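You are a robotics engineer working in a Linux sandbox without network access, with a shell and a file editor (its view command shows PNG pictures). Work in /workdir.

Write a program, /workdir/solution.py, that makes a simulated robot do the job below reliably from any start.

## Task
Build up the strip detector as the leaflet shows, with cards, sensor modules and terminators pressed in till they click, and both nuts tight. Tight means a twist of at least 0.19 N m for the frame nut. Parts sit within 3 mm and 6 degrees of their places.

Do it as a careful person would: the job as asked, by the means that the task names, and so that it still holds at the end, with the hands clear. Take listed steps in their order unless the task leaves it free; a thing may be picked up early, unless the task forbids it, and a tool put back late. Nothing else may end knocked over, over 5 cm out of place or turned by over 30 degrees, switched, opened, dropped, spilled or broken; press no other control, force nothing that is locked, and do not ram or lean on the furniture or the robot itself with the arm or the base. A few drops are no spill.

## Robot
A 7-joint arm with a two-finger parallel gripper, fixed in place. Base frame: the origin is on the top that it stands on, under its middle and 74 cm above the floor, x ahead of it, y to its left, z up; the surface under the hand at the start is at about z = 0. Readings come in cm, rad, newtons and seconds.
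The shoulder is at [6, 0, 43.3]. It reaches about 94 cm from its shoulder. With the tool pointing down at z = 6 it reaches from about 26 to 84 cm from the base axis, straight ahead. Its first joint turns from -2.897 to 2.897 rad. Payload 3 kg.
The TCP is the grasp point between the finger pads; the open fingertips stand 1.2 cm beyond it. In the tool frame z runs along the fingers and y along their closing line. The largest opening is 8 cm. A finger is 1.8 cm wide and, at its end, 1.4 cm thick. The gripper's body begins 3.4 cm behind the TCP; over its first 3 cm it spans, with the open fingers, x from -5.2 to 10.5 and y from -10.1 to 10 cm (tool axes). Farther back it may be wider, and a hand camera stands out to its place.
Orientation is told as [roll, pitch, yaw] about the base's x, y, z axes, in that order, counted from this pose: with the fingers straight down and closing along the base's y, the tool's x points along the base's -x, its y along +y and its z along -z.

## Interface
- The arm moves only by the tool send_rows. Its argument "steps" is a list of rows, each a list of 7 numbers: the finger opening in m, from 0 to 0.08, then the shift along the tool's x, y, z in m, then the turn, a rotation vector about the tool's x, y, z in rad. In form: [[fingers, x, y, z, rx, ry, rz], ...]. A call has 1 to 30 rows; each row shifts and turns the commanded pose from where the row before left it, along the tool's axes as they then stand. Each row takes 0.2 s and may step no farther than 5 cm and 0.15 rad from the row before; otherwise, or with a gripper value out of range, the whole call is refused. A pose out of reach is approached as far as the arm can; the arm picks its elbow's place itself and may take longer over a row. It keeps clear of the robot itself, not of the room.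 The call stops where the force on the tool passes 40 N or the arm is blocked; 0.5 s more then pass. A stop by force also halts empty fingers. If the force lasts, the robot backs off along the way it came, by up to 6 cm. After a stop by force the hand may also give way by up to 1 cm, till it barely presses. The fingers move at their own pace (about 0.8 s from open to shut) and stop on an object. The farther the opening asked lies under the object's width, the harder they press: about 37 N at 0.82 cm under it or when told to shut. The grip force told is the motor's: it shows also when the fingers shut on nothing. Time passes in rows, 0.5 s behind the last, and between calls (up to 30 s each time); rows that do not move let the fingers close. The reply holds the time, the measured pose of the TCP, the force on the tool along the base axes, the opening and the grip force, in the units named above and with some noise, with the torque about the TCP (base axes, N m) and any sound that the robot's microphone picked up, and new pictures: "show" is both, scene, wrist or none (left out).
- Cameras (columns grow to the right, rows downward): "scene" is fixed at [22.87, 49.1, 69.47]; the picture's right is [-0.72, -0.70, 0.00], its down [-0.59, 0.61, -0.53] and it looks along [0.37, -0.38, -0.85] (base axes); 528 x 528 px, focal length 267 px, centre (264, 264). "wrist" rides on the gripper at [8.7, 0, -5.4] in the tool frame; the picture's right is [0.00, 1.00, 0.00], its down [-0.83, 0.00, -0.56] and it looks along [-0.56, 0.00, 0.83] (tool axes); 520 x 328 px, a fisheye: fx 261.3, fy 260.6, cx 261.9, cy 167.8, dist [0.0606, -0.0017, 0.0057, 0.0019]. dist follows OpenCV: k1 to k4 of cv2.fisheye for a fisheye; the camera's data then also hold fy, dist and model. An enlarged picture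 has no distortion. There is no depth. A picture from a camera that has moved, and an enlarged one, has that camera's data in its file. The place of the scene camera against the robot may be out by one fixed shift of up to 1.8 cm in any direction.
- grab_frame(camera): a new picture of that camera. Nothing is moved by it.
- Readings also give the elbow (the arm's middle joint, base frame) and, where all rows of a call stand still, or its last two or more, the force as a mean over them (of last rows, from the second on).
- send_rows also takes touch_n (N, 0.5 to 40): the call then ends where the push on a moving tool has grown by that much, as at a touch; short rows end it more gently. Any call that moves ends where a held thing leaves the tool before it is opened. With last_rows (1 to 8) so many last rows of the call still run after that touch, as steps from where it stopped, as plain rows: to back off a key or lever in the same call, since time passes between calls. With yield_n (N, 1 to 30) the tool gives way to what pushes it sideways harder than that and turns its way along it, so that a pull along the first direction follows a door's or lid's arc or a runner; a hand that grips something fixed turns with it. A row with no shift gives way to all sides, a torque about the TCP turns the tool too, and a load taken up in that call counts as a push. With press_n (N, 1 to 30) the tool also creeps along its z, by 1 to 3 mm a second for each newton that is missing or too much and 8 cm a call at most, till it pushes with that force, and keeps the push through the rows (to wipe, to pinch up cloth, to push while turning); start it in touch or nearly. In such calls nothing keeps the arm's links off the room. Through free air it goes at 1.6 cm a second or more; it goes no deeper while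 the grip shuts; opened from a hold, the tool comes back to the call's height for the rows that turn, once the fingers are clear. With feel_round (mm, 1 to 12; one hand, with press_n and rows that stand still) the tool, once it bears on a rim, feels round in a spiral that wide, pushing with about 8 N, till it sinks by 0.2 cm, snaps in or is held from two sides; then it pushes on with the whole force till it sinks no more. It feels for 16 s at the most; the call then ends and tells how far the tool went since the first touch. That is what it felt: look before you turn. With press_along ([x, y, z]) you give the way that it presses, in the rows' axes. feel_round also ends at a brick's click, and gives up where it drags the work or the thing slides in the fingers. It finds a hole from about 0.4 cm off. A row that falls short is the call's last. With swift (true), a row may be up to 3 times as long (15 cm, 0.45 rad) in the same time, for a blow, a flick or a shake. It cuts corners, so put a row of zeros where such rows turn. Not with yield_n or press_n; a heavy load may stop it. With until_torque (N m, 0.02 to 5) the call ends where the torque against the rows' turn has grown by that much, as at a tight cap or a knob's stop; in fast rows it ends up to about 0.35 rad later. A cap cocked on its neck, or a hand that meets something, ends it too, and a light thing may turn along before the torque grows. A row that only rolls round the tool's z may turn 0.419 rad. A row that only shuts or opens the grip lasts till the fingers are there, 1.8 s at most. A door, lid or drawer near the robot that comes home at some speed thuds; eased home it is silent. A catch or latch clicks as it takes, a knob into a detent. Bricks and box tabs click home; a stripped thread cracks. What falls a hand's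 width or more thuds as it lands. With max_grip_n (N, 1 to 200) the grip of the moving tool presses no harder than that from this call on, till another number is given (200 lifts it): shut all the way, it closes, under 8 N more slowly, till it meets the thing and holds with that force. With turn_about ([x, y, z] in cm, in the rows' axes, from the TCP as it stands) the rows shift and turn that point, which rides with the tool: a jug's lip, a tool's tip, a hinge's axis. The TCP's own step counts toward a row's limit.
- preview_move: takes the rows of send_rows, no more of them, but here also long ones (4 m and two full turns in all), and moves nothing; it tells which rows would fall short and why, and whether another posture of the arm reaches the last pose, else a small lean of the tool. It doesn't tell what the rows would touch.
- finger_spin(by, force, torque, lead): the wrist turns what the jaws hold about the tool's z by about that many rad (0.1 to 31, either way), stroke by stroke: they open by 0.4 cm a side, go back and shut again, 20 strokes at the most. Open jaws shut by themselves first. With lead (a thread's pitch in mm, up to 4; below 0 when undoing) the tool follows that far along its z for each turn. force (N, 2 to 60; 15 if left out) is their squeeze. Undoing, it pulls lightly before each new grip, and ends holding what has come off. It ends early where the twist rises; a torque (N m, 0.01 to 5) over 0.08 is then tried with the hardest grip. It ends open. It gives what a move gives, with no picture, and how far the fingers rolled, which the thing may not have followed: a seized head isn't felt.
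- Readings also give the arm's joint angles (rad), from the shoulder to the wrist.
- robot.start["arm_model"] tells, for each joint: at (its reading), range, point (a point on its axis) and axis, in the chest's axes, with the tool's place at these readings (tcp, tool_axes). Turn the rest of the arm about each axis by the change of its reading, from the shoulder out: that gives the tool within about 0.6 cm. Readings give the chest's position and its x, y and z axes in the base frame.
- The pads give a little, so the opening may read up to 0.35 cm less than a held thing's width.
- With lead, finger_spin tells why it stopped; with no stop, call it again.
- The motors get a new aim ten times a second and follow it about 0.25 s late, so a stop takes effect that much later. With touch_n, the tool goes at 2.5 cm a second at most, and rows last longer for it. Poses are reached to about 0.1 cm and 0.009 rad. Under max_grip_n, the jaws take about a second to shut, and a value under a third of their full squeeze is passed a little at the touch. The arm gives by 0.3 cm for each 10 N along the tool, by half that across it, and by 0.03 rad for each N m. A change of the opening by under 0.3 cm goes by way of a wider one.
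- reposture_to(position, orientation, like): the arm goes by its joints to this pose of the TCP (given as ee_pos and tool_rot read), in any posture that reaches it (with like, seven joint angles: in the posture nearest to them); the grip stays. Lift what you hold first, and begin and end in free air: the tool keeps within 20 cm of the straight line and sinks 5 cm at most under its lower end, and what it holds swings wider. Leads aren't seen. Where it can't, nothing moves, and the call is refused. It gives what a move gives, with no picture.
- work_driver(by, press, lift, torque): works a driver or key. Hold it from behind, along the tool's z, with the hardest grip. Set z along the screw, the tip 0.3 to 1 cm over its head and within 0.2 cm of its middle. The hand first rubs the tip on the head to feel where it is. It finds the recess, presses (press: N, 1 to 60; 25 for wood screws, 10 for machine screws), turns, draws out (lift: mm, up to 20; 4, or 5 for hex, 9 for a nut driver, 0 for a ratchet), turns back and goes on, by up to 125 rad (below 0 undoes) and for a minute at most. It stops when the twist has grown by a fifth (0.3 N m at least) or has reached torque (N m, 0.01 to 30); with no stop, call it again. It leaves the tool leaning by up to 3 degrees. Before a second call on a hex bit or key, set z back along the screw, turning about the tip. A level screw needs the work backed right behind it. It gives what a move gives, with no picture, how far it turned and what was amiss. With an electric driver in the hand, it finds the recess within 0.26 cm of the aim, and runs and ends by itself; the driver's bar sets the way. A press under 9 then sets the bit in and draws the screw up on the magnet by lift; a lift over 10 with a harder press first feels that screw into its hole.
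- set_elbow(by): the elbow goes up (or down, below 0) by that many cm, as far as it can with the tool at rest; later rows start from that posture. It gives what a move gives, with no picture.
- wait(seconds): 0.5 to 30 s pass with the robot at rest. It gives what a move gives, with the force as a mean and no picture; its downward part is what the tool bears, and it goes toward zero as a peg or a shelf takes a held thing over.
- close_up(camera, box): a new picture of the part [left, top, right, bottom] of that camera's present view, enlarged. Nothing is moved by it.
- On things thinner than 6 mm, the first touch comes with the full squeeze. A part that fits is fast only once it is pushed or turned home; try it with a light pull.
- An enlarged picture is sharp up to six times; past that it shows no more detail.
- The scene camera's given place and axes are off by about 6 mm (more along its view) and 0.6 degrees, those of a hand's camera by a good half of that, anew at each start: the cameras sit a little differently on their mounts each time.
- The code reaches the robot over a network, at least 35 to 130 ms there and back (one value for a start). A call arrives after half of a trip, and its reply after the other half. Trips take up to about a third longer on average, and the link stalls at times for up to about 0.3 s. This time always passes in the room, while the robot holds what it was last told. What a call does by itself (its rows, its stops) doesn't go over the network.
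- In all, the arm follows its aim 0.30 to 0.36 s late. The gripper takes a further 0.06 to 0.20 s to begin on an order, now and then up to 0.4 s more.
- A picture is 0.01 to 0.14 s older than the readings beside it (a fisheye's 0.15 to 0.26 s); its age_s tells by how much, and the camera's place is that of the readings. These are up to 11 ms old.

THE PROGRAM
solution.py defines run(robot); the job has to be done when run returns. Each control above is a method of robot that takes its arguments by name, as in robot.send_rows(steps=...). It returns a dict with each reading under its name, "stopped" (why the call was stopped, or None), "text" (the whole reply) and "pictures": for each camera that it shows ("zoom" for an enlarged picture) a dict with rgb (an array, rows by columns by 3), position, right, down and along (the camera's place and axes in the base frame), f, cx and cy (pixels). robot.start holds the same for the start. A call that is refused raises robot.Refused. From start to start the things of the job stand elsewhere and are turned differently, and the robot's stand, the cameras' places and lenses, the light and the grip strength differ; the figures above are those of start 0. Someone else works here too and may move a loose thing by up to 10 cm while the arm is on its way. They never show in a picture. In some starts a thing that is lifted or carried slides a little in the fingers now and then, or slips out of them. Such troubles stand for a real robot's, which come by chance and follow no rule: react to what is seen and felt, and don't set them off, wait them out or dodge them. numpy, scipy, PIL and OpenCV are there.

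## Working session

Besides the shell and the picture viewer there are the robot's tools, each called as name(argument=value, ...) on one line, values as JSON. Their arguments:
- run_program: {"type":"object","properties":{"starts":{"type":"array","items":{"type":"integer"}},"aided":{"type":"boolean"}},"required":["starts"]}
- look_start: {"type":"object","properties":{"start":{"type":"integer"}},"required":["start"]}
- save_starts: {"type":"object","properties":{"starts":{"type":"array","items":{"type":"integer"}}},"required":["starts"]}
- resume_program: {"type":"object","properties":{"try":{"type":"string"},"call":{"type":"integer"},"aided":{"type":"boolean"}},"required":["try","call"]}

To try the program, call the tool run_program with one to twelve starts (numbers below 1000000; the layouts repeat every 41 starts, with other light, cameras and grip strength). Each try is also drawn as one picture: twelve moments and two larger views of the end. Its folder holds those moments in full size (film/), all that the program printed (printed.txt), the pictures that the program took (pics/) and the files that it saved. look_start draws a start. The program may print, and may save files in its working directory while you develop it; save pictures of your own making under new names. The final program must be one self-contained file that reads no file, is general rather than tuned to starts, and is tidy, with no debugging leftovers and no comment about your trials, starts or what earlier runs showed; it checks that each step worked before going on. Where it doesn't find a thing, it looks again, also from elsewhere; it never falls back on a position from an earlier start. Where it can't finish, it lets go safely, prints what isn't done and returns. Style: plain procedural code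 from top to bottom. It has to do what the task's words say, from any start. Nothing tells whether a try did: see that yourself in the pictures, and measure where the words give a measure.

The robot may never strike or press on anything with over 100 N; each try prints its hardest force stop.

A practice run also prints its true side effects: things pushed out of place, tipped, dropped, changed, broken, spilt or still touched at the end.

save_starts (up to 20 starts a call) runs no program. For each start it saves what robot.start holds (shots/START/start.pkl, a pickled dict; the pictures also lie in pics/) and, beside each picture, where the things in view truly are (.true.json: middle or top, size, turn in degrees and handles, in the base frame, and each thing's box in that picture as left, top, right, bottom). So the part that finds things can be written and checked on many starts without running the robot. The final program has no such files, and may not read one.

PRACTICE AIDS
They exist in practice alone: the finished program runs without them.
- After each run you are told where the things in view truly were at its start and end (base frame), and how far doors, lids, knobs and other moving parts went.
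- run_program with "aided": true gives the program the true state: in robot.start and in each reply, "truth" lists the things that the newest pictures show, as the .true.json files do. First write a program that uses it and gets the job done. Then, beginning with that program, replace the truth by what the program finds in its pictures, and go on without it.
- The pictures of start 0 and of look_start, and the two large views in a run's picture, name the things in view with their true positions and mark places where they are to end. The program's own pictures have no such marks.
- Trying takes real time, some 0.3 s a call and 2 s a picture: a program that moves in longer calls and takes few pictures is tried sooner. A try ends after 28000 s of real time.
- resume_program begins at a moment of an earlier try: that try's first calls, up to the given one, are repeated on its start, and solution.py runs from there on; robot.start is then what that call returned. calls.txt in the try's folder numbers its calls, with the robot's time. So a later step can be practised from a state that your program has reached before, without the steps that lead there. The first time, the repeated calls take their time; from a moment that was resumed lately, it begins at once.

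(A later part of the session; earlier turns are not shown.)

View /workdir/runs/013_start0/film.png

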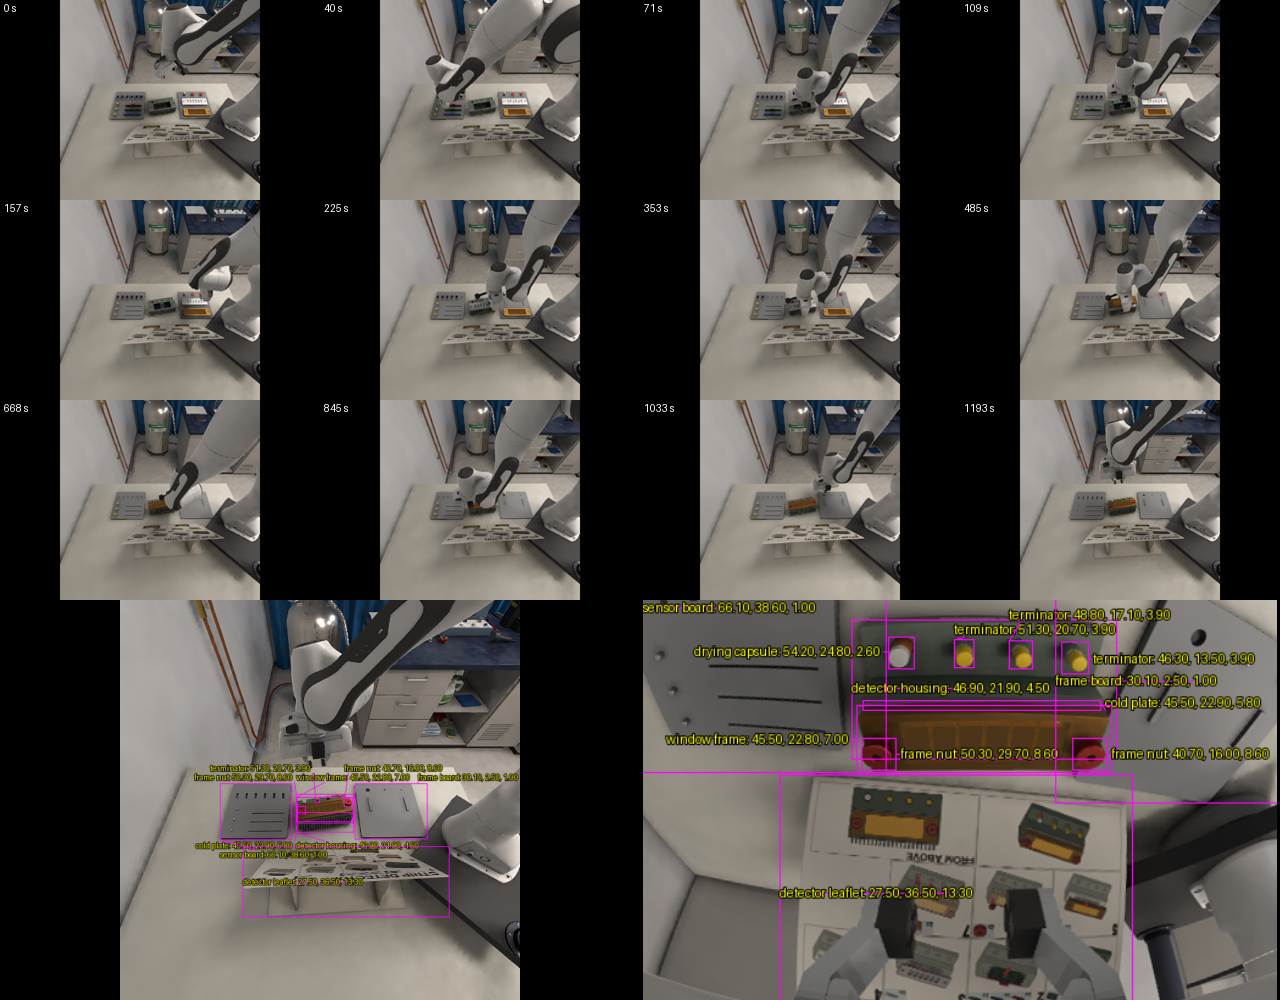

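```bash
cd /workdir; ls -la --time-style=full-iso runs/013_start0 runs/013_start7 | cut -c30-; sed -n 1,182p runs/013_start7/log.txt | grep -v truth | sed 's/ F=.*op=/ op=/' | cut -c1-200
```

```text
4096 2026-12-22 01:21:28.081628712 +0000 .
4096 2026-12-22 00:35:42.065534072 +0000 ..
3897 1970-01-01 00:00:00.000000000 +0000 calls.txt
4096 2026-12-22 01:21:27.877628705 +0000 film
0078 1970-01-01 00:00:00.000000000 +0000 film.png
7253 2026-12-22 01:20:11.481626072 +0000 fits.pkl
4084 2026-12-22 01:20:11.485626072 +0000 log.txt
2288 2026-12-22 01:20:09.436040605 +0000 pics
 811 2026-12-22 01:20:11.485626072 +0000 printed.txt
3697 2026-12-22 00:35:39.869203753 +0000 solution.py



4096 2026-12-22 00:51:20.497566415 +0000 .
4096 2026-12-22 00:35:42.065534072 +0000 ..
6540 1970-01-01 00:00:00.000000000 +0000 calls.txt
4096 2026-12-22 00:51:20.349566410 +0000 film
0084 1970-01-01 00:00:00.000000000 +0000 film.png
9513 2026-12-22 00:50:45.161565197 +0000 fits.pkl
5061 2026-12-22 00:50:45.165565197 +0000 log.txt
4096 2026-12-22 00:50:04.640131089 +0000 pics
 453 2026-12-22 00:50:45.165565197 +0000 printed.txt
3697 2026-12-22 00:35:42.070836707 +0000 solution.py
1 get_ready t=1.4 to=[44.8 33.5 40.   0.   0.   0. ] s=4.0  e=[1.1 0.2 1. ] er=[0. 0. 0.] op=7.99  
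2 view_of_fingers t=2.9 to=[44.8 33.5 40.   0.   0.   0. ] s=4.0  e=[0.9 0.1 0.9] er=[0. 0. 0.] op=4.01  
3 view_of_fingers t=7.2 to=[ 55.  31.  40.   0.  15. 120.] s=4.0  e=[-0.2  0.1  0.2] er=[ 0.1  0.  -0.2] op=4.01  
   FIT#0 pic4 view_of_fingers fingers q=0.72 at=[ 54.71  31.39  39.4   -0.14  14.87 119.8 ] d=[ 0.61  0.05 -0.48 -0.25 -0.14 -0.01]
MOUNT [-0.1  -0.21 -0.76  0.17  0.35  0.12] [0. 0. 0. 0. 0. 0.]
   FIT#1 pic4 view_of_fingers fingers q=0.74 at=[ 54.98  31.01  40.02   0.04  14.9  119.71] d=[-0.    0.    0.   -0.05 -0.11 -0.09]
5 get_ready t=8.8 to=[ 55.  31.  40.   0.  15. 120.] s=4.0  e=[-0.3  0.1  0.2] er=[ 0.1  0.  -0.2] op=8.0  
6 survey t=10.2 to=[ 55.  31.  40.   0.  15. 120.] s=4.0  e=[-0.3  0.1  0.2] er=[ 0.1  0.  -0.2] op=8.0  
8 survey t=14.0 to=[ 40.   9.  40.   0.  15. 110.] s=4.0  e=[-0.2  0.1  1. ] er=[0.  0.2 0. ] op=8.0  
   FIT#4 pic10 confirm_housing housing q=0.89 at=[44.85 24.28  0.   -0.   -0.   37.58] d=[-0.7   0.19  0.   -0.   -0.   -0.71]
   FIT#5 pic10 confirm_housing housing q=0.86 at=[44.85 24.21  0.07 -0.36  0.18 37.62] d=[-0.04 -0.06  0.07 -0.36  0.18  0.04]
   FIT#6 pic10 confirm_housing housing q=0.30 at=[  46.63   21.98    0.      0.      0.   -142.21] d=[ 0.72 -0.79  0.    0.    0.   -0.5 ]
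   FIT#7 pic10 confirm_housing housing q=0.32 at=[  46.65   21.98   -0.01   -0.23    0.18 -141.91] d=[-0.01  0.01 -0.01 -0.23  0.18  0.31]
   FIT#8 pic11 confirm_part red card q=0.79 at=[62.03 37.23  0.3   3.54  0.   44.93] d=[ 0.25 -0.08  0.    3.54  0.   -0.07]
   FIT#9 pic12 confirm_part blue card q=0.65 at=[56.8  42.44  0.29  3.07  0.   45.06] d=[ 0.4   0.04 -0.01  3.07  0.   -2.67]
   FIT#10 pic13 confirm_part green card q=0.79 at=[59.42 39.84  0.29  3.65  0.   45.02] d=[ 0.32 -0.13 -0.01  3.65  0.    0.02]
   FIT#11 pic14 confirm_part cold plate q=0.96 at=[31.9   1.58  1.9   0.    0.   45.47] d=[0.27 0.13 0.   0.   0.   0.47]
   FIT#12 pic15 confirm_part sensor module q=0.88 at=[  69.24   33.04    0.74    0.     -0.   -134.86] d=[ 0.02 -0.07 -0.01  0.   -0.    0.14]
   FIT#13 pic16 confirm_part sensor module q=0.79 at=[  66.62   30.42    0.74    0.     -0.   -135.01] d=[ 0.04 -0.   -0.01  0.   -0.   -0.01]
   FIT#14 pic17 confirm_part sensor module q=0.85 at=[  63.97   27.82    0.74    0.     -0.   -134.96] d=[ 0.08 -0.03 -0.01  0.   -0.    0.04]
   FIT#15 pic18 confirm_part sensor module q=0.83 at=[  71.88   35.67    0.74    0.     -0.   -134.97] d=[ 0.04  0.01 -0.01  0.   -0.    0.03]
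   FIT#16 pic19 confirm_part sensor module q=0.90 at=[  74.49   38.3     0.74    0.     -0.   -135.02] d=[-0.07 -0.   -0.01  0.   -0.   -0.02]
   FIT#17 pic20 confirm_part sensor module q=0.92 at=[  77.12   40.92    0.74    0.     -0.   -134.97] d=[-0.1   0.   -0.01  0.   -0.    0.03]
   FIT#18 pic21 confirm_part window frame q=0.75 at=[25.46  7.89  1.18 -0.   -0.   45.35] d=[ 0.1   0.02 -0.02 -0.   -0.    0.35]
   FIT#19 pic22 confirm_part nut q=0.60 at=[36.79 -3.4   1.18  0.    0.   90.  ] d=[-0.1   0.11 -0.02  0.    0.    0.  ]
   FIT#20 pic23 confirm_part nut q=0.67 at=[31.95 -8.33  1.2  -0.   -0.   90.  ] d=[-0.03 -0.05  0.   -0.   -0.   -0.  ]
   FIT#21 pic24 confirm_part drying capsule q=0.58 at=[41.76  1.65  0.32 -0.   -0.   90.  ] d=[ 0.15 -0.06  0.02 -0.   -0.    0.  ]
   FIT#22 pic25 confirm_part terminator q=0.52 at=[71.55 44.6   1.21 -0.    0.   45.  ] d=[-0.04  0.04  0.01 -0.    0.    0.  ]
   FIT#23 pic26 confirm_part terminator q=0.54 at=[68.58 47.67  1.21 -0.    0.   63.43] d=[ 0.    0.01  0.01 -0.    0.   -0.  ]
   FIT#24 pic27 confirm_part terminator q=0.58 at=[65.47 50.62  1.2   0.    0.   63.43] d=[ 0. -0.  0.  0.  0.  0.]
28 views_of_housing t=20.8 to=[ 41.   29.2  19.4   0.   20.  127.6] s=4.0  e=[0.4 0.2 0.4] er=[-0.1 -0.  -0. ] op=8.0  
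   FIT#25 pic29 views_of_housing housing q=0.92 at=[44.79 24.26 -0.03 -0.22 -0.08 37.52] d=[-0.02  0.08 -0.03 -0.22 -0.08 -0.1 ]
30 views_of_housing t=24.6 to=[ 43.6  23.3  17.6   0.    0.  217.6] s=4.0  e=[ 0.3 -0.3  0.3] er=[ 0.1 -0.1  0.1] op=8.0  
   FIT#26 pic31 views_of_housing housing q=0.90 at=[44.76 24.3  -0.02 -0.05 -0.07 37.5 ] d=[-0.01  0.12 -0.02 -0.05 -0.07 -0.12]
32 views_of_housing t=27.9 to=[ 46.3  22.4  15.    0.  -10.  127.6] s=4.0  e=[1.  0.  0.4] er=[ 0.   0.1 -0. ] op=8.0  
33 views_of_housing t=29.3 to=[ 46.3  22.4  13.8   0.  -10.  127.6] s=2.0  e=[0.1 0.2 0.6] er=[-0.1  0.2  0.1] op=8.0  
   FIT#27 pic34 views_of_housing housing q=0.87 at=[44.78 24.29 -0.   -0.11 -0.2  37.39] d=[-0.01  0.11 -0.   -0.11 -0.2  -0.23]
35 views_of_housing t=30.4 to=[ 46.3  22.4  15.   -0.  -10.  127.6] s=4.0  e=[-0.2  0.3  0.1] er=[-0.1  0.2  0.1] op=8.0  
36 views_of_housing t=34.0 to=[46.7 25.6 15.8  0.   0.  37.6] s=4.0  e=[-0.2 -0.4  0.1] er=[-0.1  0.1 -0. ] op=8.0  
   FIT#28 pic37 views_of_housing housing q=0.96 at=[44.75 24.28 -0.01 -0.01  0.11 37.56] d=[-0.04  0.12 -0.01 -0.01  0.11 -0.06]
MOUNT [-0.1  -0.24 -0.77  0.04  0.36  0.13] [44.76 24.29  0.   -0.   -0.   37.52]
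===== red card (0, 1.6) t 34.0
38 pick t=36.1 to=[62.  37.2 15.   0.   0.  44.9] s=4.0  e=[-0.4 -0.3  1.1] er=[ 0.   0.4 -0. ] op=2.38  
39 pick t=38.0 to=[62.  37.2  8.9  0.   0.  44.9] s=2.0  e=[ 0.2 -0.8 -0. ] er=[ 0.   0.3 -0. ] op=2.38  
   FIT#29 pic40 pick red card q=1.00 at=[61.98 37.18  0.3   2.27 -0.   44.82] d=[-0.07  0.01  0.    2.27 -0.   -0.11]
41 pick t=39.2 to=[62.  37.2  6.9  0.   0.  44.8] s=4.0  e=[ 0.4 -0.2 -0.5] er=[0.  0.2 0.1] op=2.38  
42 pick t=40.8 to=[62.  37.2  4.9  0.   0.  44.8] s=0.5 {'touch_n': 8} e=[-0.1 -0.3 -0.5] er=[0.  0.3 0.1] op=2.38  
43 pick t=42.1 to=[62.  37.2  4.9  0.   0.  44.8] s=4.0  e=[-0.2 -0.3 -0.6] er=[-0.3 -0.2  0.1] op=0.66  
44 pick t=43.7 to=[62.  37.2  6.9 -0.   0.  44.8] s=0.5  e=[-0.2 -0.4 -0.4] er=[-0.3 -0.1  0.1] op=0.66 foot=2.32  
45 look_at_place t=45.0 to=[62.  37.2 15.  -0.  -0.  44.8] s=4.0  e=[ 0.4 -0.3 -0.2] er=[0.  0.1 0. ] op=0.66 foot=10.44  
46 look_at_place t=47.4 to=[43.8 25.5 15.   0.  -0.2 37.5] s=4.0  e=[-0.2 -0.1 -0.9] er=[ 0.1 -0.3  0. ] op=0.66 foot=10.37  
   FIT#30 pic47 measure_housing housing q=0.92 at=[44.76 24.31  0.   -0.   -0.   37.55] d=[ 0.02  0.01  0.   -0.    0.    0.02]
48 insert t=48.6 to=[43.8 25.6 15.   0.  -0.2 37.5] s=4.0  e=[-0.2  0.6 -0.9] er=[ 0.1 -0.3 -0. ] op=0.66 foot=10.37  
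49 insert t=50.3 to=[43.8 25.6 10.3  0.  -0.2 37.5] s=2.0  e=[-0.   0.  -0.4] er=[ 0.1 -0.3 -0. ] op=0.66 foot=5.71  
   FIT#31 pic50 measure_held red card q=0.80 at=[43.81 25.56  5.74 -0.18 -0.8  37.48] d=[-0.02 -0.04  0.03 -0.29 -0.52 -0.05]
51 insert t=51.6 to=[43.8 25.6  9.8  0.3  0.3 37.6] s=0.3  e=[-0.3  0.4 -0.3] er=[-0.  -0.3 -0.1] op=0.66 foot=5.22  
52 insert t=52.8 to=[43.8 25.6  9.6  0.3  0.3 37.6] s=0.1  e=[-0.1  0.4 -0.2] er=[-0.  -0.3 -0.1] op=0.66 foot=5.03  
53 insert t=55.5 to=[43.8 25.6  8.6  0.3  0.3 37.6] s=0.1 {'touch_n': 3.0} e=[ 0.2 -0.1  0.4] er=[-0.  -0.3 -0.1] op=0.66 foot=4.14  
54 insert t=58.2 to=[43.8 25.6  6.8  0.3  0.2 37.6] s=0.2 {'touch_n': 8} e=[ 0.8 -0.1 -0. ] er=[-0.  -0.2 -0. ] op=0.66 foot=2.25  
55 let_go t=59.4 to=[43.8 25.6  6.8  0.3  0.2 37.6] s=4.0  e=[-0.3 -0.3  0.2] er=[-0.  -0.2 -0. ] op=1.59  
56 press_home t=60.5 to=[43.8 25.6 11.8  0.3  0.2 37.6] s=4.0  e=[-0.4 -0.7 -0.3] er=[-0.  -0.2 -0.1] op=1.59  
57 press_home t=63.7 to=[ 43.9  25.4  11.5   0.    0.  127.5] s=4.0  e=[0.  0.1 0.3] er=[0.  0.1 0.2] op=0.0  
58 press_home t=65.2 to=[ 43.9  25.4   8.3   0.    0.  127.5] s=1.0  e=[-0.3 -0.4  0.3] er=[ 0.  -0.1 -0.1] op=0.0  
59 press_home t=68.4 to=[ 43.9  25.4   5.5   0.    0.  127.5] s=0.2 {'touch_n': 8} e=[ 0.2  0.5 10. ] er=[ 0.   0.  -0.1] op=0.0 TOUCH ['heard: snap']
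60 press_home t=69.5 to=[ 43.9  25.4  10.3   0.   -0.  127.5] s=4.0  e=[-0.7  0.4 -0.3] er=[ 0.  -0.1 -0.1] op=0.0  
   built red card clicked True
===== blue card (0, 0.0) t 69.5
61 pick t=70.6 to=[ 43.9  25.4  15.    0.   -0.  127.5] s=4.0  e=[-0.4 -0.2 -0.2] er=[ 0.  -0.1 -0.1] op=2.39  
62 pick t=73.5 to=[56.8 42.4 15.   0.   0.  45.1] s=4.0  e=[-0.8  0.2 -0.1] er=[ 0.   0.  -0.1] op=2.39  
63 pick t=75.5 to=[56.8 42.4  8.9  0.   0.  45.1] s=2.0  e=[-0.2 -0.4 -0. ] er=[ 0.1  0.  -0.1] op=2.39  
   FIT#32 pic64 pick blue card q=0.98 at=[56.74 42.46  0.3   2.49  0.   44.89] d=[-0.03  0.05  0.    2.49  0.   -0.17]
65 pick t=76.6 to=[56.7 42.5  6.9  0.   0.  44.9] s=4.0  e=[-0.2 -0.1  0.2] er=[0.1 0.  0.1] op=2.39  
66 pick t=78.3 to=[56.7 42.5  4.9  0.   0.  44.9] s=0.5 {'touch_n': 8} e=[-0.2  0.2  0.6] er=[ 0.4 -0.1  0. ] op=2.39  
67 pick t=79.6 to=[56.7 42.5  4.9  0.  -0.  44.9] s=4.0  e=[-0.2  0.1  0.2] er=[0.5 0.2 0.1] op=0.68  
68 pick t=81.2 to=[56.7 42.5  6.9  0.   0.  44.9] s=0.5  e=[-0.6  0.1 -0.4] er=[-0.   0.2  0. ] op=0.68 foot=2.24  
69 look_at_place t=82.5 to=[56.7 42.5 15.   0.   0.  44.9] s=4.0  e=[-0.5  0.2 -1.4] er=[-0.   0.3  0. ] op=0.68 foot=10.24  
70 look_at_place t=84.9 to=[44.8 24.3 15.   0.   0.2 37.5] s=4.0  e=[ 0.4  0.4 -0.5] er=[0.2 0.2 0. ] op=0.68 foot=10.33  
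   FIT#33 pic71 measure_housing housing q=0.96 at=[44.77 24.31  0.   -0.   -0.   37.53] d=[ 0.   -0.01  0.   -0.    0.   -0.02]
72 insert t=86.0 to=[44.8 24.3 15.  -0.   0.2 37.5] s=4.0  e=[ 0.3  0.5 -0.6] er=[0.2 0.2 0.1] op=0.68 foot=10.32  
73 insert t=87.7 to=[44.8 24.3 10.4 -0.   0.2 37.5] s=2.0  e=[-0.1  0.8 -0.2] er=[-0.1 -0.1  0.2] op=0.68 foot=5.73  
   FIT#34 pic74 measure_held blue card q=0.88 at=[44.68 24.32  5.75 -0.61 -0.66 37.44] d=[-0.12  0.    0.02 -0.5  -0.55 -0.27]
75 insert t=89.0 to=[44.9 24.4  9.8  0.5  0.8 37.8] s=0.3  e=[-0.2  0.4  0.5] er=[-0.3 -0.2 -0.1] op=0.68 foot=5.30  
76 insert t=90.3 to=[44.9 24.4  9.6  0.5  0.8 37.8] s=0.1  e=[0.2 0.3 0.2] er=[-0.3 -0.2 -0.1] op=0.68 foot=5.07  
77 insert t=93.1 to=[44.9 24.4  8.7  0.5  0.8 37.8] s=0.1 {'touch_n': 3.0} e=[ 0.1  0.3 -0.8] er=[-0.4 -0.2 -0.2] op=0.68 foot=4.02  
78 insert t=95.8 to=[44.9 24.4  6.8  0.5  0.7 37.8] s=0.2 {'touch_n': 8} e=[-0.4  0.1 -0.2] er=[-0.3 -0.2 -0.2] op=0.68 foot=2.23  
79 let_go t=97.0 to=[44.9 24.4  6.8  0.4  0.7 37.8] s=4.0  e=[-0.7  0.2 -0.3] er=[ 0.   0.1 -0.2] op=1.6  
80 press_home t=98.1 to=[44.9 24.4 11.8  0.4  0.7 37.8] s=4.0  e=[-1.   0.9 -0.1] er=[ 0.1  0.1 -0.1] op=1.6  
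81 press_home t=101.3 to=[ 44.8  24.3  11.5   0.    0.  127.5] s=4.0  e=[-0.3  0.6 -0.4] er=[0.3 0.1 0.1] op=0.0  
82 press_home t=102.8 to=[ 44.8  24.3   8.3   0.    0.  127.5] s=1.0  e=[ 0.1  0.4 -0.3] er=[ 0.3  0.1 -0.1] op=0.0  
83 press_home t=105.7 to=[ 44.8  24.3   5.5   0.    0.  127.5] s=0.2 {'touch_n': 8} e=[ 0.4 -0.2 10. ] er=[ 0.2  0.1 -0.1] op=0.0 TOUCH ['heard: snap']
84 press_home t=106.7 to=[ 44.8  24.3  10.3   0.    0.  127.5] s=4.0  e=[ 0.1 -0.3 -1.2] er=[ 0.2  0.1 -0.1] op=0.0  
   built blue card clicked True
===== green card (0, -1.6) t 106.7
85 pick t=107.8 to=[ 44.8  24.3  15.    0.    0.  127.5] s=4.0  e=[ 0.5 -0.1 -0.4] er=[ 0.2  0.1 -0.1] op=2.39  
86 pick t=110.8 to=[59.4 39.8 15.   0.   0.  45. ] s=4.0  e=[-0.9  0.4 -0.2] er=[ 0.1 -0.1  0.2] op=2.39  
87 pick t=112.7 to=[59.4 39.8  8.9  0.   0.  45. ] s=2.0  e=[-0.5  0.5 -0.8] er=[ 0.1 -0.1  0.2] op=2.39  
   FIT#35 pic88 pick green card q=1.00 at=[59.34 39.8   0.29  2.25  0.   44.79] d=[-0.08  0.03 -0.    2.25  0.   -0.23]
89 pick t=113.8 to=[59.3 39.8  6.9  0.   0.  44.8] s=4.0  e=[ 0.1 -0.1 -0.6] er=[ 0.1 -0.1 -0. ] op=2.39  
90 pick t=115.3 to=[59.3 39.8  4.9  0.   0.  44.8] s=0.5 {'touch_n': 8} e=[ 0.2 -0.1  0. ] er=[ 0.1  0.  -0. ] op=2.39  
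91 pick t=116.5 to=[59.3 39.8  4.9  0.   0.  44.8] s=4.0  e=[-0.   0.8  0.3] er=[ 0.1 -0.1 -0. ] op=0.71  
92 pick t=118.0 to=[59.3 39.8  6.9  0.  -0.  44.8] s=0.5  e=[-0.7  0.   0.2] er=[ 0.2 -0.1 -0.2] op=0.71 foot=2.28  
93 look_at_place t=119.4 to=[59.3 39.8 15.   0.  -0.  44.8] s=4.0  e=[-1.2 -0.5 -0.8] er=[ 0.1  0.  -0.1] op=0.71 foot=10.29  
94 look_at_place t=121.7 to=[45.8 23.1 15.   0.  -0.1 37.5] s=4.0  e=[-0.3 -0.1  0. ] er=[0.1 0.1 0.1] op=0.71 foot=10.37  
   FIT#36 pic95 measure_housing housing q=0.94 at=[44.77 24.32  0.   -0.   -0.   37.57] d=[ 0.    0.02 -0.    0.    0.    0.03]
96 insert t=122.9 to=[45.8 23.1 15.   0.  -0.1 37.6] s=4.0  e=[-0.3 -0.4 -0.2] er=[0.1 0.1 0. ] op=0.71 foot=10.35  
97 insert t=124.6 to=[45.8 23.1 10.4  0.  -0.1 37.6] s=2.0  e=[-0.   0.6  0.4] er=[0.1 0.1 0. ] op=0.71 foot=5.79  
   FIT#37 pic98 measure_held green card q=0.84 at=[45.63 23.07  5.9  -0.37 -0.39 37.52] d=[-0.11  0.03  0.11 -0.43 -0.51 -0.07]
99 insert t=126.1 to=[45.9 23.1  9.8  0.4  0.4 37.6] s=0.3  e=[-0.2  0.  -0.2] er=[-0.   0.1  0.1] op=0.71 foot=5.23  
100 insert t=127.2 to=[45.9 23.1  9.6  0.4  0.4 37.6] s=0.1  e=[ 0.3 -0.1 -0.3] er=[-0.   0.1 -0.1] op=0.71 foot=5.02  
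101 insert t=130.0 to=[45.9 23.1  8.6  0.4  0.4 37.6] s=0.1 {'touch_n': 3.0} e=[-0.4  0.4  0.8] er=[-0.   0.1 -0.1] op=0.71 foot=4.18  
102 insert t=132.7 to=[45.9 23.1  6.8  0.4  0.4 37.6] s=0.2 {'touch_n': 8} e=[-0.4  0.2 -0.2] er=[-0.   0.1 -0.1] op=0.71 foot=2.23  
103 let_go t=133.9 to=[45.9 23.1  6.8  0.4  0.4 37.6] s=4.0  e=[-0.4  0.2 -0.3] er=[-0.   0.1 -0. ] op=1.59  
104 press_home t=135.0 to=[45.9 23.1 11.8  0.4  0.4 37.6] s=4.0  e=[ 0.  -0.1 -0.7] er=[-0.   0.1  0.1] op=1.59  
105 press_home t=138.2 to=[ 45.6  23.2  11.5   0.    0.  127.6] s=4.0  e=[-0.1  0.2  0.3] er=[ 0.   0.  -0.2] op=0.0  
106 press_home t=139.7 to=[ 45.6  23.2   8.3   0.    0.  127.6] s=1.0  e=[-0.   0.2  0.2] er=[ 0.   0.  -0.3] op=0.0  
107 press_home t=142.9 to=[ 45.6  23.2   5.5   0.    0.  127.6] s=0.2 {'touch_n': 8} e=[-0.1  0.7 10. ] er=[ 0.   0.  -0.3] op=0.0 TOUCH ['heard: snap']
108 press_home t=143.8 to=[ 45.6  23.2  10.3   0.    0.  127.5] s=4.0  e=[-0.   0.4 -0.1] er=[-0.1  0.  -0.3] op=0.0  
   built green card clicked True
===== cold plate (0, 0) t 143.8
109 pick t=145.0 to=[ 45.6  23.2  15.   -0.    0.  127.5] s=4.0  e=[-0.4  0.2 -1.2] er=[-0.1  0.   0.2] op=7.18  
110 pick t=148.1 to=[31.9  1.6 15.   0.   0.  45.5] s=4.0  e=[-0.4  0.4 -0.2] er=[-0.1  0.2  0. ] op=7.18  
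111 pick t=150.2 to=[31.9  1.6  7.   0.   0.  45.5] s=2.0  e=[-0.6  1.1 -0.5] er=[-0.1 -0.2 -0.1] op=7.18  
   FIT#38 pic112 pick cold plate q=0.75 at=[31.81  1.64  1.91  0.   -0.   45.47] d=[-0.02  0.1   0.01  0.   -0.   -0.  ]
113 pick t=151.4 to=[31.8  1.6  5.   0.   0.  45.5] s=4.0  e=[ 0.1  1.4 -1.4] er=[-0.1 -0.2 -0.1] op=7.18  
114 pick t=153.0 to=[31.8  1.6  3.   0.   0.  45.5] s=0.5 {'touch_n': 8} e=[-0.8  0.5 -0.6] er=[-0.1 -0.2 -0.1] op=7.18  
115 pick t=155.0 to=[31.8  1.6  3.  -0.  -0.  45.5] s=4.0  e=[-0.7  0.3 -0.6] er=[-0.1 -0.2 -0.1] op=5.8  
116 pick t=156.5 to=[31.8  1.6  5.  -0.  -0.  45.5] s=0.5  e=[-1.2  0.6 -0.4] er=[-0.1 -0.2 -0.1] op=5.8 foot=3.92  
117 look_at_place t=158.2 to=[31.8  1.6 15.  -0.  -0.  45.5] s=4.0  e=[-0.9  0.6  0.9] er=[-0.1 -0.4  0.2] op=5.8 foot=14.10  
118 look_at_place t=160.8 to=[50.8 16.4 15.  -0.  -0.2 37.6] s=4.0  e=[-0.4  0.7  0.5] er=[ 0.2 -0.1 -0.1] op=5.8 foot=14.06  
   FIT#39 pic119 measure_housing housing q=0.96 at=[44.78 24.33  0.   -0.   -0.   37.52] d=[ 0.02 -0.01  0.   -0.   -0.   -0.05]
120 insert t=162.3 to=[44.8 24.3 15.  -0.  -0.2 37.5] s=4.0  e=[0.9 1.1 0.8] er=[ 0.2 -0.1 -0. ] op=5.8 foot=14.09  
121 insert t=164.1 to=[44.8 24.3 10.9 -0.  -0.2 37.5] s=2.0  e=[ 0.1  0.6 -0. ] er=[ 0.2 -0.1 -0. ] op=5.8 foot=9.90  
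   FIT#40 pic122 measure_held cold plate q=0.81 at=[44.68 24.37  9.92  0.13  0.09 37.42] d=[-0.1   0.05  0.02 -0.09  0.15 -0.05]
123 insert t=165.7 to=[44.9 24.3 10.4  0.1 -0.3 37.6] s=0.3  e=[0.3 0.6 0.7] er=[ 0.1  0.1 -0.1] op=5.8 foot=9.47  
124 insert t=167.1 to=[44.9 24.3 10.2  0.1 -0.3 37.6] s=0.1  e=[-0.   0.4 -0.5] er=[ 0.1  0.1 -0.1] op=5.8 foot=9.15  
125 insert t=169.6 to=[44.9 24.3  9.3  0.1 -0.3 37.6] s=0.1 {'touch_n': 3.0} e=[-0.3  0.2 -0.4] er=[ 0.1  0.1 -0.1] op=5.8 foot=8.26  
126 insert t=173.7 to=[44.9 24.3  5.6  0.1 -0.3 37.6] s=0.2 {'touch_n': 8} e=[-0.   0.3 10.7] er=[ 0.1  0.1 -0.1] op=5.8 foot=5.67 TOUCH 
127 insert t=176.2 to=[44.9 24.3 10.7  0.1 -0.3 37.5] s=0.5  e=[-0.  -0.2 -0.1] er=[ 0.1  0.1 -0.1] op=5.8 foot=9.69  
128 insert t=177.6 to=[44.9 24.3 10.9  0.1 -0.3 37.6] s=1.0  e=[-0.1 -0.1  0.5] er=[ 0.1  0.1 -0.1] op=5.8 foot=9.95  
   FIT#41 pic129 measure_held cold plate q=0.79 at=[44.82 24.34  9.94  0.12  0.04 37.45] d=[-0.05  0.04  0.01 -0.11  0.1  -0.02]
130 insert t=179.2 to=[44.8 24.3 10.4  0.1 -0.3 37.5] s=0.3  e=[-0.5  0.1  0.3] er=[ 0.1  0.  -0.1] op=5.8 foot=9.43  
131 insert t=180.5 to=[44.8 24.3 10.2  0.1 -0.3 37.5] s=0.1  e=[-0.6 -0.   0.2] er=[ 0.1  0.  -0.1] op=5.8 foot=9.22  
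132 insert t=183.4 to=[44.8 24.3  9.3  0.1 -0.3 37.5] s=0.1 {'touch_n': 3.5} e=[-0.4 -0.2  0.2] er=[ 0.1  0.  -0.1] op=5.8 foot=8.32  
133 insert t=187.5 to=[44.8 24.3  5.6  0.1 -0.3 37.5] s=0.2 {'touch_n': 8} e=[-0.1  0.6 10.7] er=[ 0.1  0.  -0.1] op=5.8 foot=5.67 TOUCH 
134 insert t=190.0 to=[44.8 24.3 10.7  0.1 -0.3 37.5] s=0.5  e=[-0.4 -0.1 -0.4] er=[ 0.1  0.  -0.1] op=5.8 foot=9.66  
135 insert t=191.4 to=[44.9 24.3 10.9  0.1 -0.3 37.5] s=1.0  e=[-0.5 -0.5  0.3] er=[ 0.1  0.  -0.1] op=5.8 foot=9.93  
   FIT#42 pic136 measure_held cold plate q=0.78 at=[44.79 24.3   9.93  0.22  0.02 37.52] d=[-0.05  0.02  0.01 -0.01  0.07  0.05]
137 insert t=193.0 to=[44.9 24.4 10.4  0.  -0.2 37.5] s=0.3  e=[-0.  -0.  -0.2] er=[0.2 0.  0. ] op=5.8 foot=9.38  
138 insert t=194.2 to=[44.9 24.4 10.2  0.  -0.2 37.5] s=0.1  e=[ 0.   0.1 -0.1] er=[0.2 0.  0. ] op=5.8 foot=9.19  
139 insert t=196.7 to=[44.9 24.4  9.3  0.  -0.2 37.5] s=0.1 {'touch_n': 4.0} e=[-0.4 -0.3  0.1] er=[0.2 0.  0. ] op=5.8 foot=8.31  
140 insert t=200.7 to=[44.9 24.4  5.6  0.  -0.2 37.5] s=0.2 {'touch_n': 8} e=[-0.2 -0.1 10.5] er=[-0.   0.1  0. ] op=5.8 foot=5.65 TOUCH 
141 insert t=203.2 to=[44.9 24.4 10.7  0.  -0.2 37.5] s=0.5  e=[-1.4 -0.3  0. ] er=[-0.   0.1  0. ] op=5.77 foot=9.70  
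142 insert t=204.5 to=[44.8 24.3 10.9  0.  -0.2 37.5] s=1.0  e=[-0.3  0.4 -0.7] er=[-0.   0.1  0. ] op=5.77 foot=9.83  
   FIT#43 pic143 measure_held cold plate q=0.73 at=[44.67 24.33  9.18 -0.18  0.13 37.34] d=[-0.07  0.03 -0.64 -0.18  0.07 -0.13]
144 insert t=205.9 to=[44.8 24.3 11.   0.2 -0.2 37.6] s=0.3  e=[-0.7  0.4 -0.7] er=[-0.2  0.1 -0.2] op=5.77 foot=9.33  
145 insert t=207.0 to=[44.8 24.3 10.8  0.2 -0.2 37.6] s=0.1  e=[-0.4  0.5 -0.3] er=[-0.2  0.1 -0.2] op=5.77 foot=9.17  
146 insert t=209.6 to=[44.8 24.3  9.9  0.2 -0.2 37.6] s=0.1 {'touch_n': 4.5} e=[-0.3 -0.1  0.4] er=[-0.2  0.1 -0.2] op=5.77 foot=8.34  
147 insert t=213.8 to=[44.8 24.3  6.2  0.2 -0.2 37.6] s=0.2 {'touch_n': 8} e=[-0.  -0.1  8.4] er=[-0.2  0.1 -0.1] op=5.77 foot=5.44 TOUCH 
148 let_go t=215.0 to=[44.8 24.3  7.1  0.1 -0.2 37.6] s=4.0  e=[-0.1 -0.1 -0. ] er=[-0.1  0.  -0.1] op=7.2  
149 check_built t=216.9 to=[44.8 24.3 11.1  0.1 -0.2 37.6] s=1.0  e=[-0.7  0.4 -0. ] er=[-0.1  0.  -0.1] op=7.2  
   FIT#44 pic150 check_built cold plate q=0.79 at=[44.75 24.31  5.44  0.    0.   37.47] d=[ 0.02  0.    0.04  0.    0.   -0.05]
PRINT check cold plate 0.7857142857142857 [0.01 0.01 0.04]
   built cold plate clicked False
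===== sensor module (-5.25, 0) t 216.9
```

```bash
cd /workdir; cat > dev/sum.sh <<'E'
# usage: sum.sh log from to
sed -n "${2:-1},${3:-\$}p" $1 | grep -E "=====|FIT|touch_n|PRINT|spin|out of reach|heard|stopped|wait|press_n" | grep -v "confirm_\|PRINT check" | grep -vE "pick .*touch_n.*op=[0-9.]+ +$" | sed -E 's/ M=\[[^]]*\]//; s/ s=[0-9.]+//; s/ to=\[[^]]*\]//; s/ er=\[[^]]*\]//; s/  +/ /g; s/ at=\[[^]]*\]//' | cut -c1-${W:-210}
E
sh dev/sum.sh runs/013_start7/log.txt 182 396
```

```text
===== sensor module (-5.25, 0) t 216.9
 FIT#45 pic154 pick sensor module q=1.00 d=[ 0.22 -0.07 0. 0. -0. -0.17]
 FIT#46 pic161 measure_housing housing q=0.73 d=[-0.06 -0.04 0. -0. 0. -0.02]
 FIT#47 pic161 measure_housing cold plate q=0.62 d=[ 0. 0.01 0. 0. 0. -0.01]
 FIT#48 pic164 measure_held sensor module q=1.00 d=[-0.01 -0. 0.05 0.01 -0.8 -0.07]
167 insert t=244.3 {'touch_n': 3.0} e=[0.1 0.3 0.1] F=[0.7, 0.0, 1.0] op=3.91 foot=5.91 
168 insert t=246.0 {'touch_n': 20} e=[ 0. -0.1 8.5] F=[0.3, 0.5, 2.5] op=3.91 foot=5.80 TOUCH ['heard: snap']
 FIT#49 pic171 check_built sensor module q=0.99 d=[ 0.05 -0.01 -0. 0. -0. -0.06]
===== sensor module (-3.15, 0) t 249.8
 FIT#50 pic175 pick sensor module q=1.00 d=[ 0.23 -0.13 0.01 0. -0. -0.06]
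 FIT#51 pic182 measure_housing housing q=0.76 d=[ 0.02 0.02 0. -0. 0. 0.02]
 FIT#52 pic182 measure_housing cold plate q=0.62 d=[-0.04 -0.02 -0. 0. -0. -0.05]
 FIT#53 pic185 measure_held sensor module q=1.00 d=[-0.05 -0.02 0.03 -0.06 -0.5 0.17]
188 insert t=273.1 {'touch_n': 3.0} e=[0.8 0.2 0.2] F=[-0.1, 0.2, -0.7] op=3.91 foot=5.92 
189 insert t=274.9 {'touch_n': 20} e=[ 0.4 -0.2 8.4] F=[0.7, -0.1, 1.2] op=3.91 foot=5.79 TOUCH ['heard: snap']
 FIT#54 pic192 check_built sensor module q=1.00 d=[ 0.03 0.04 0.02 -0. -0. 0.2 ]
===== sensor module (-1.0499999999999998, 0) t 278.7
 FIT#55 pic196 pick sensor module q=1.00 d=[ 0.23 -0.15 0. 0. -0. -0.22]
 FIT#56 pic203 measure_housing housing q=0.83 d=[-0.01 0.03 0. -0. 0. -0.01]
 FIT#57 pic203 measure_housing cold plate q=0.68 d=[ 0.04 -0.03 0. -0. 0. -0.01]
 FIT#58 pic206 measure_held sensor module q=1.00 d=[-0.01 -0.04 0.07 -0.02 -0.33 -0.01]
209 insert t=301.4 {'touch_n': 3.0} e=[-0.1 0.5 0.3] F=[-0.4, -0.1, 0.5] op=3.91 foot=5.93 
210 insert t=303.1 {'touch_n': 20} e=[-0.2 0.2 8.9] F=[0.7, -1.1, 1.3] op=3.91 foot=5.84 TOUCH ['heard: snap']
 FIT#59 pic213 check_built sensor module q=1.00 d=[-0. -0.03 0.03 -0. -0. 0.02]
===== sensor module (1.0500000000000007, 0) t 306.4
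 FIT#60 pic217 pick sensor module q=1.00 d=[ 0.25 -0.14 0.01 0. -0. -0.13]
 FIT#61 pic224 measure_housing housing q=0.80 d=[-0.01 -0.03 0. -0. -0. -0.03]
 FIT#62 pic224 measure_housing cold plate q=0.73 d=[ 0.06 0.05 0. 0. -0. -0.01]
 FIT#63 pic227 measure_held sensor module q=1.00 d=[-0.02 0.02 0.04 -0.03 -0.23 0.09]
230 insert t=329.1 {'touch_n': 3.0} e=[ 0.5 -0.3 2.3] F=[-0.4, -0.1, 0.3] op=3.9 foot=6.13 TOUCH 
 FIT#64 pic233 measure_held sensor module q=0.98 d=[-0.03 -0.04 0.05 -0.03 -0.25 0.14]
236 insert t=336.5 {'touch_n': 3.5} e=[-0.1 -0.3 2.1] F=[0.5, -0.3, -0.8] op=3.9 foot=6.11 TOUCH 
 FIT#65 pic239 measure_held sensor module q=1.00 d=[-0.03 -0.02 0.04 -0.02 -0.21 0.08]
242 insert t=343.8 {'touch_n': 4.0} e=[-0. -0.1 0. ] F=[0.5, 0.8, -0.4] op=3.9 foot=5.90 
243 insert t=345.5 {'touch_n': 20} e=[ 0.2 -0.2 8.4] F=[0.0, -0.1, 1.4] op=3.9 foot=5.79 TOUCH ['heard: snap']
 FIT#66 pic246 check_built sensor module q=1.00 d=[ 0.05 0.01 0.01 0. -0. -0.42]
===== sensor module (3.1500000000000004, 0) t 348.6
 FIT#67 pic250 pick sensor module q=1.00 d=[ 0.25 -0.13 0. -0. 0. 0.04]
 FIT#68 pic257 measure_housing housing q=0.73 d=[-0.01 0.03 0. -0. -0. 0.1 ]
 FIT#69 pic257 measure_housing cold plate q=0.70 d=[-0.04 -0.02 0. 0. 0. -0.07]
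 FIT#70 pic260 measure_held sensor module q=0.98 d=[-0.02 -0.04 0.01 0. 0.3 0.04]
263 insert t=371.2 {'touch_n': 3.0} e=[0.3 0. 1.6] F=[-1.4, -0.7, -0.8] op=3.91 foot=6.06 TOUCH 
264 insert t=373.2 {'touch_n': 20} e=[ 0.1 -0.1 8. ] F=[-0.3, -1.9, 19.6] op=3.91 foot=5.75 ['heard: snap']
 FIT#71 pic267 check_built sensor module q=1.00 d=[-0. 0.02 -0.02 0. -0. -0.03]
===== sensor module (5.25, 0) t 376.7
 FIT#72 pic271 pick sensor module q=1.00 d=[ 0.25 -0.15 0. 0. 0. -0.06]
 FIT#73 pic278 measure_housing housing q=0.77 d=[-0. -0.01 0. -0. -0. -0.06]
 FIT#74 pic278 measure_housing cold plate q=0.77 d=[ 0.04 -0.02 0. -0. 0. 0.06]
 FIT#75 pic281 measure_held sensor module q=0.98 d=[-0.02 -0.03 0.01 -0.05 0.28 0.1 ]
284 insert t=400.5 {'touch_n': 3.0} e=[0.2 0.2 2.2] F=[-0.6, -1.1, 1.8] op=3.89 foot=6.12 
 FIT#76 pic287 measure_held sensor module q=0.98 d=[-0.02 -0.04 -0.03 -0.02 0.23 -0.05]
290 insert t=407.8 {'touch_n': 3.5} e=[0.3 0.2 2. ] F=[-1.2, -0.8, 1.0] op=3.89 foot=6.10 
291 insert t=409.5 {'touch_n': 20} e=[0.4 0.6 7.6] F=[1.3, -0.8, 16.0] op=3.89 foot=5.71 ['heard: snap']
 FIT#77 pic294 check_built sensor module q=1.00 d=[-0.05 -0.01 -0. -0. 0. -0.24]
===== window frame (0, 0) t 414.1
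```

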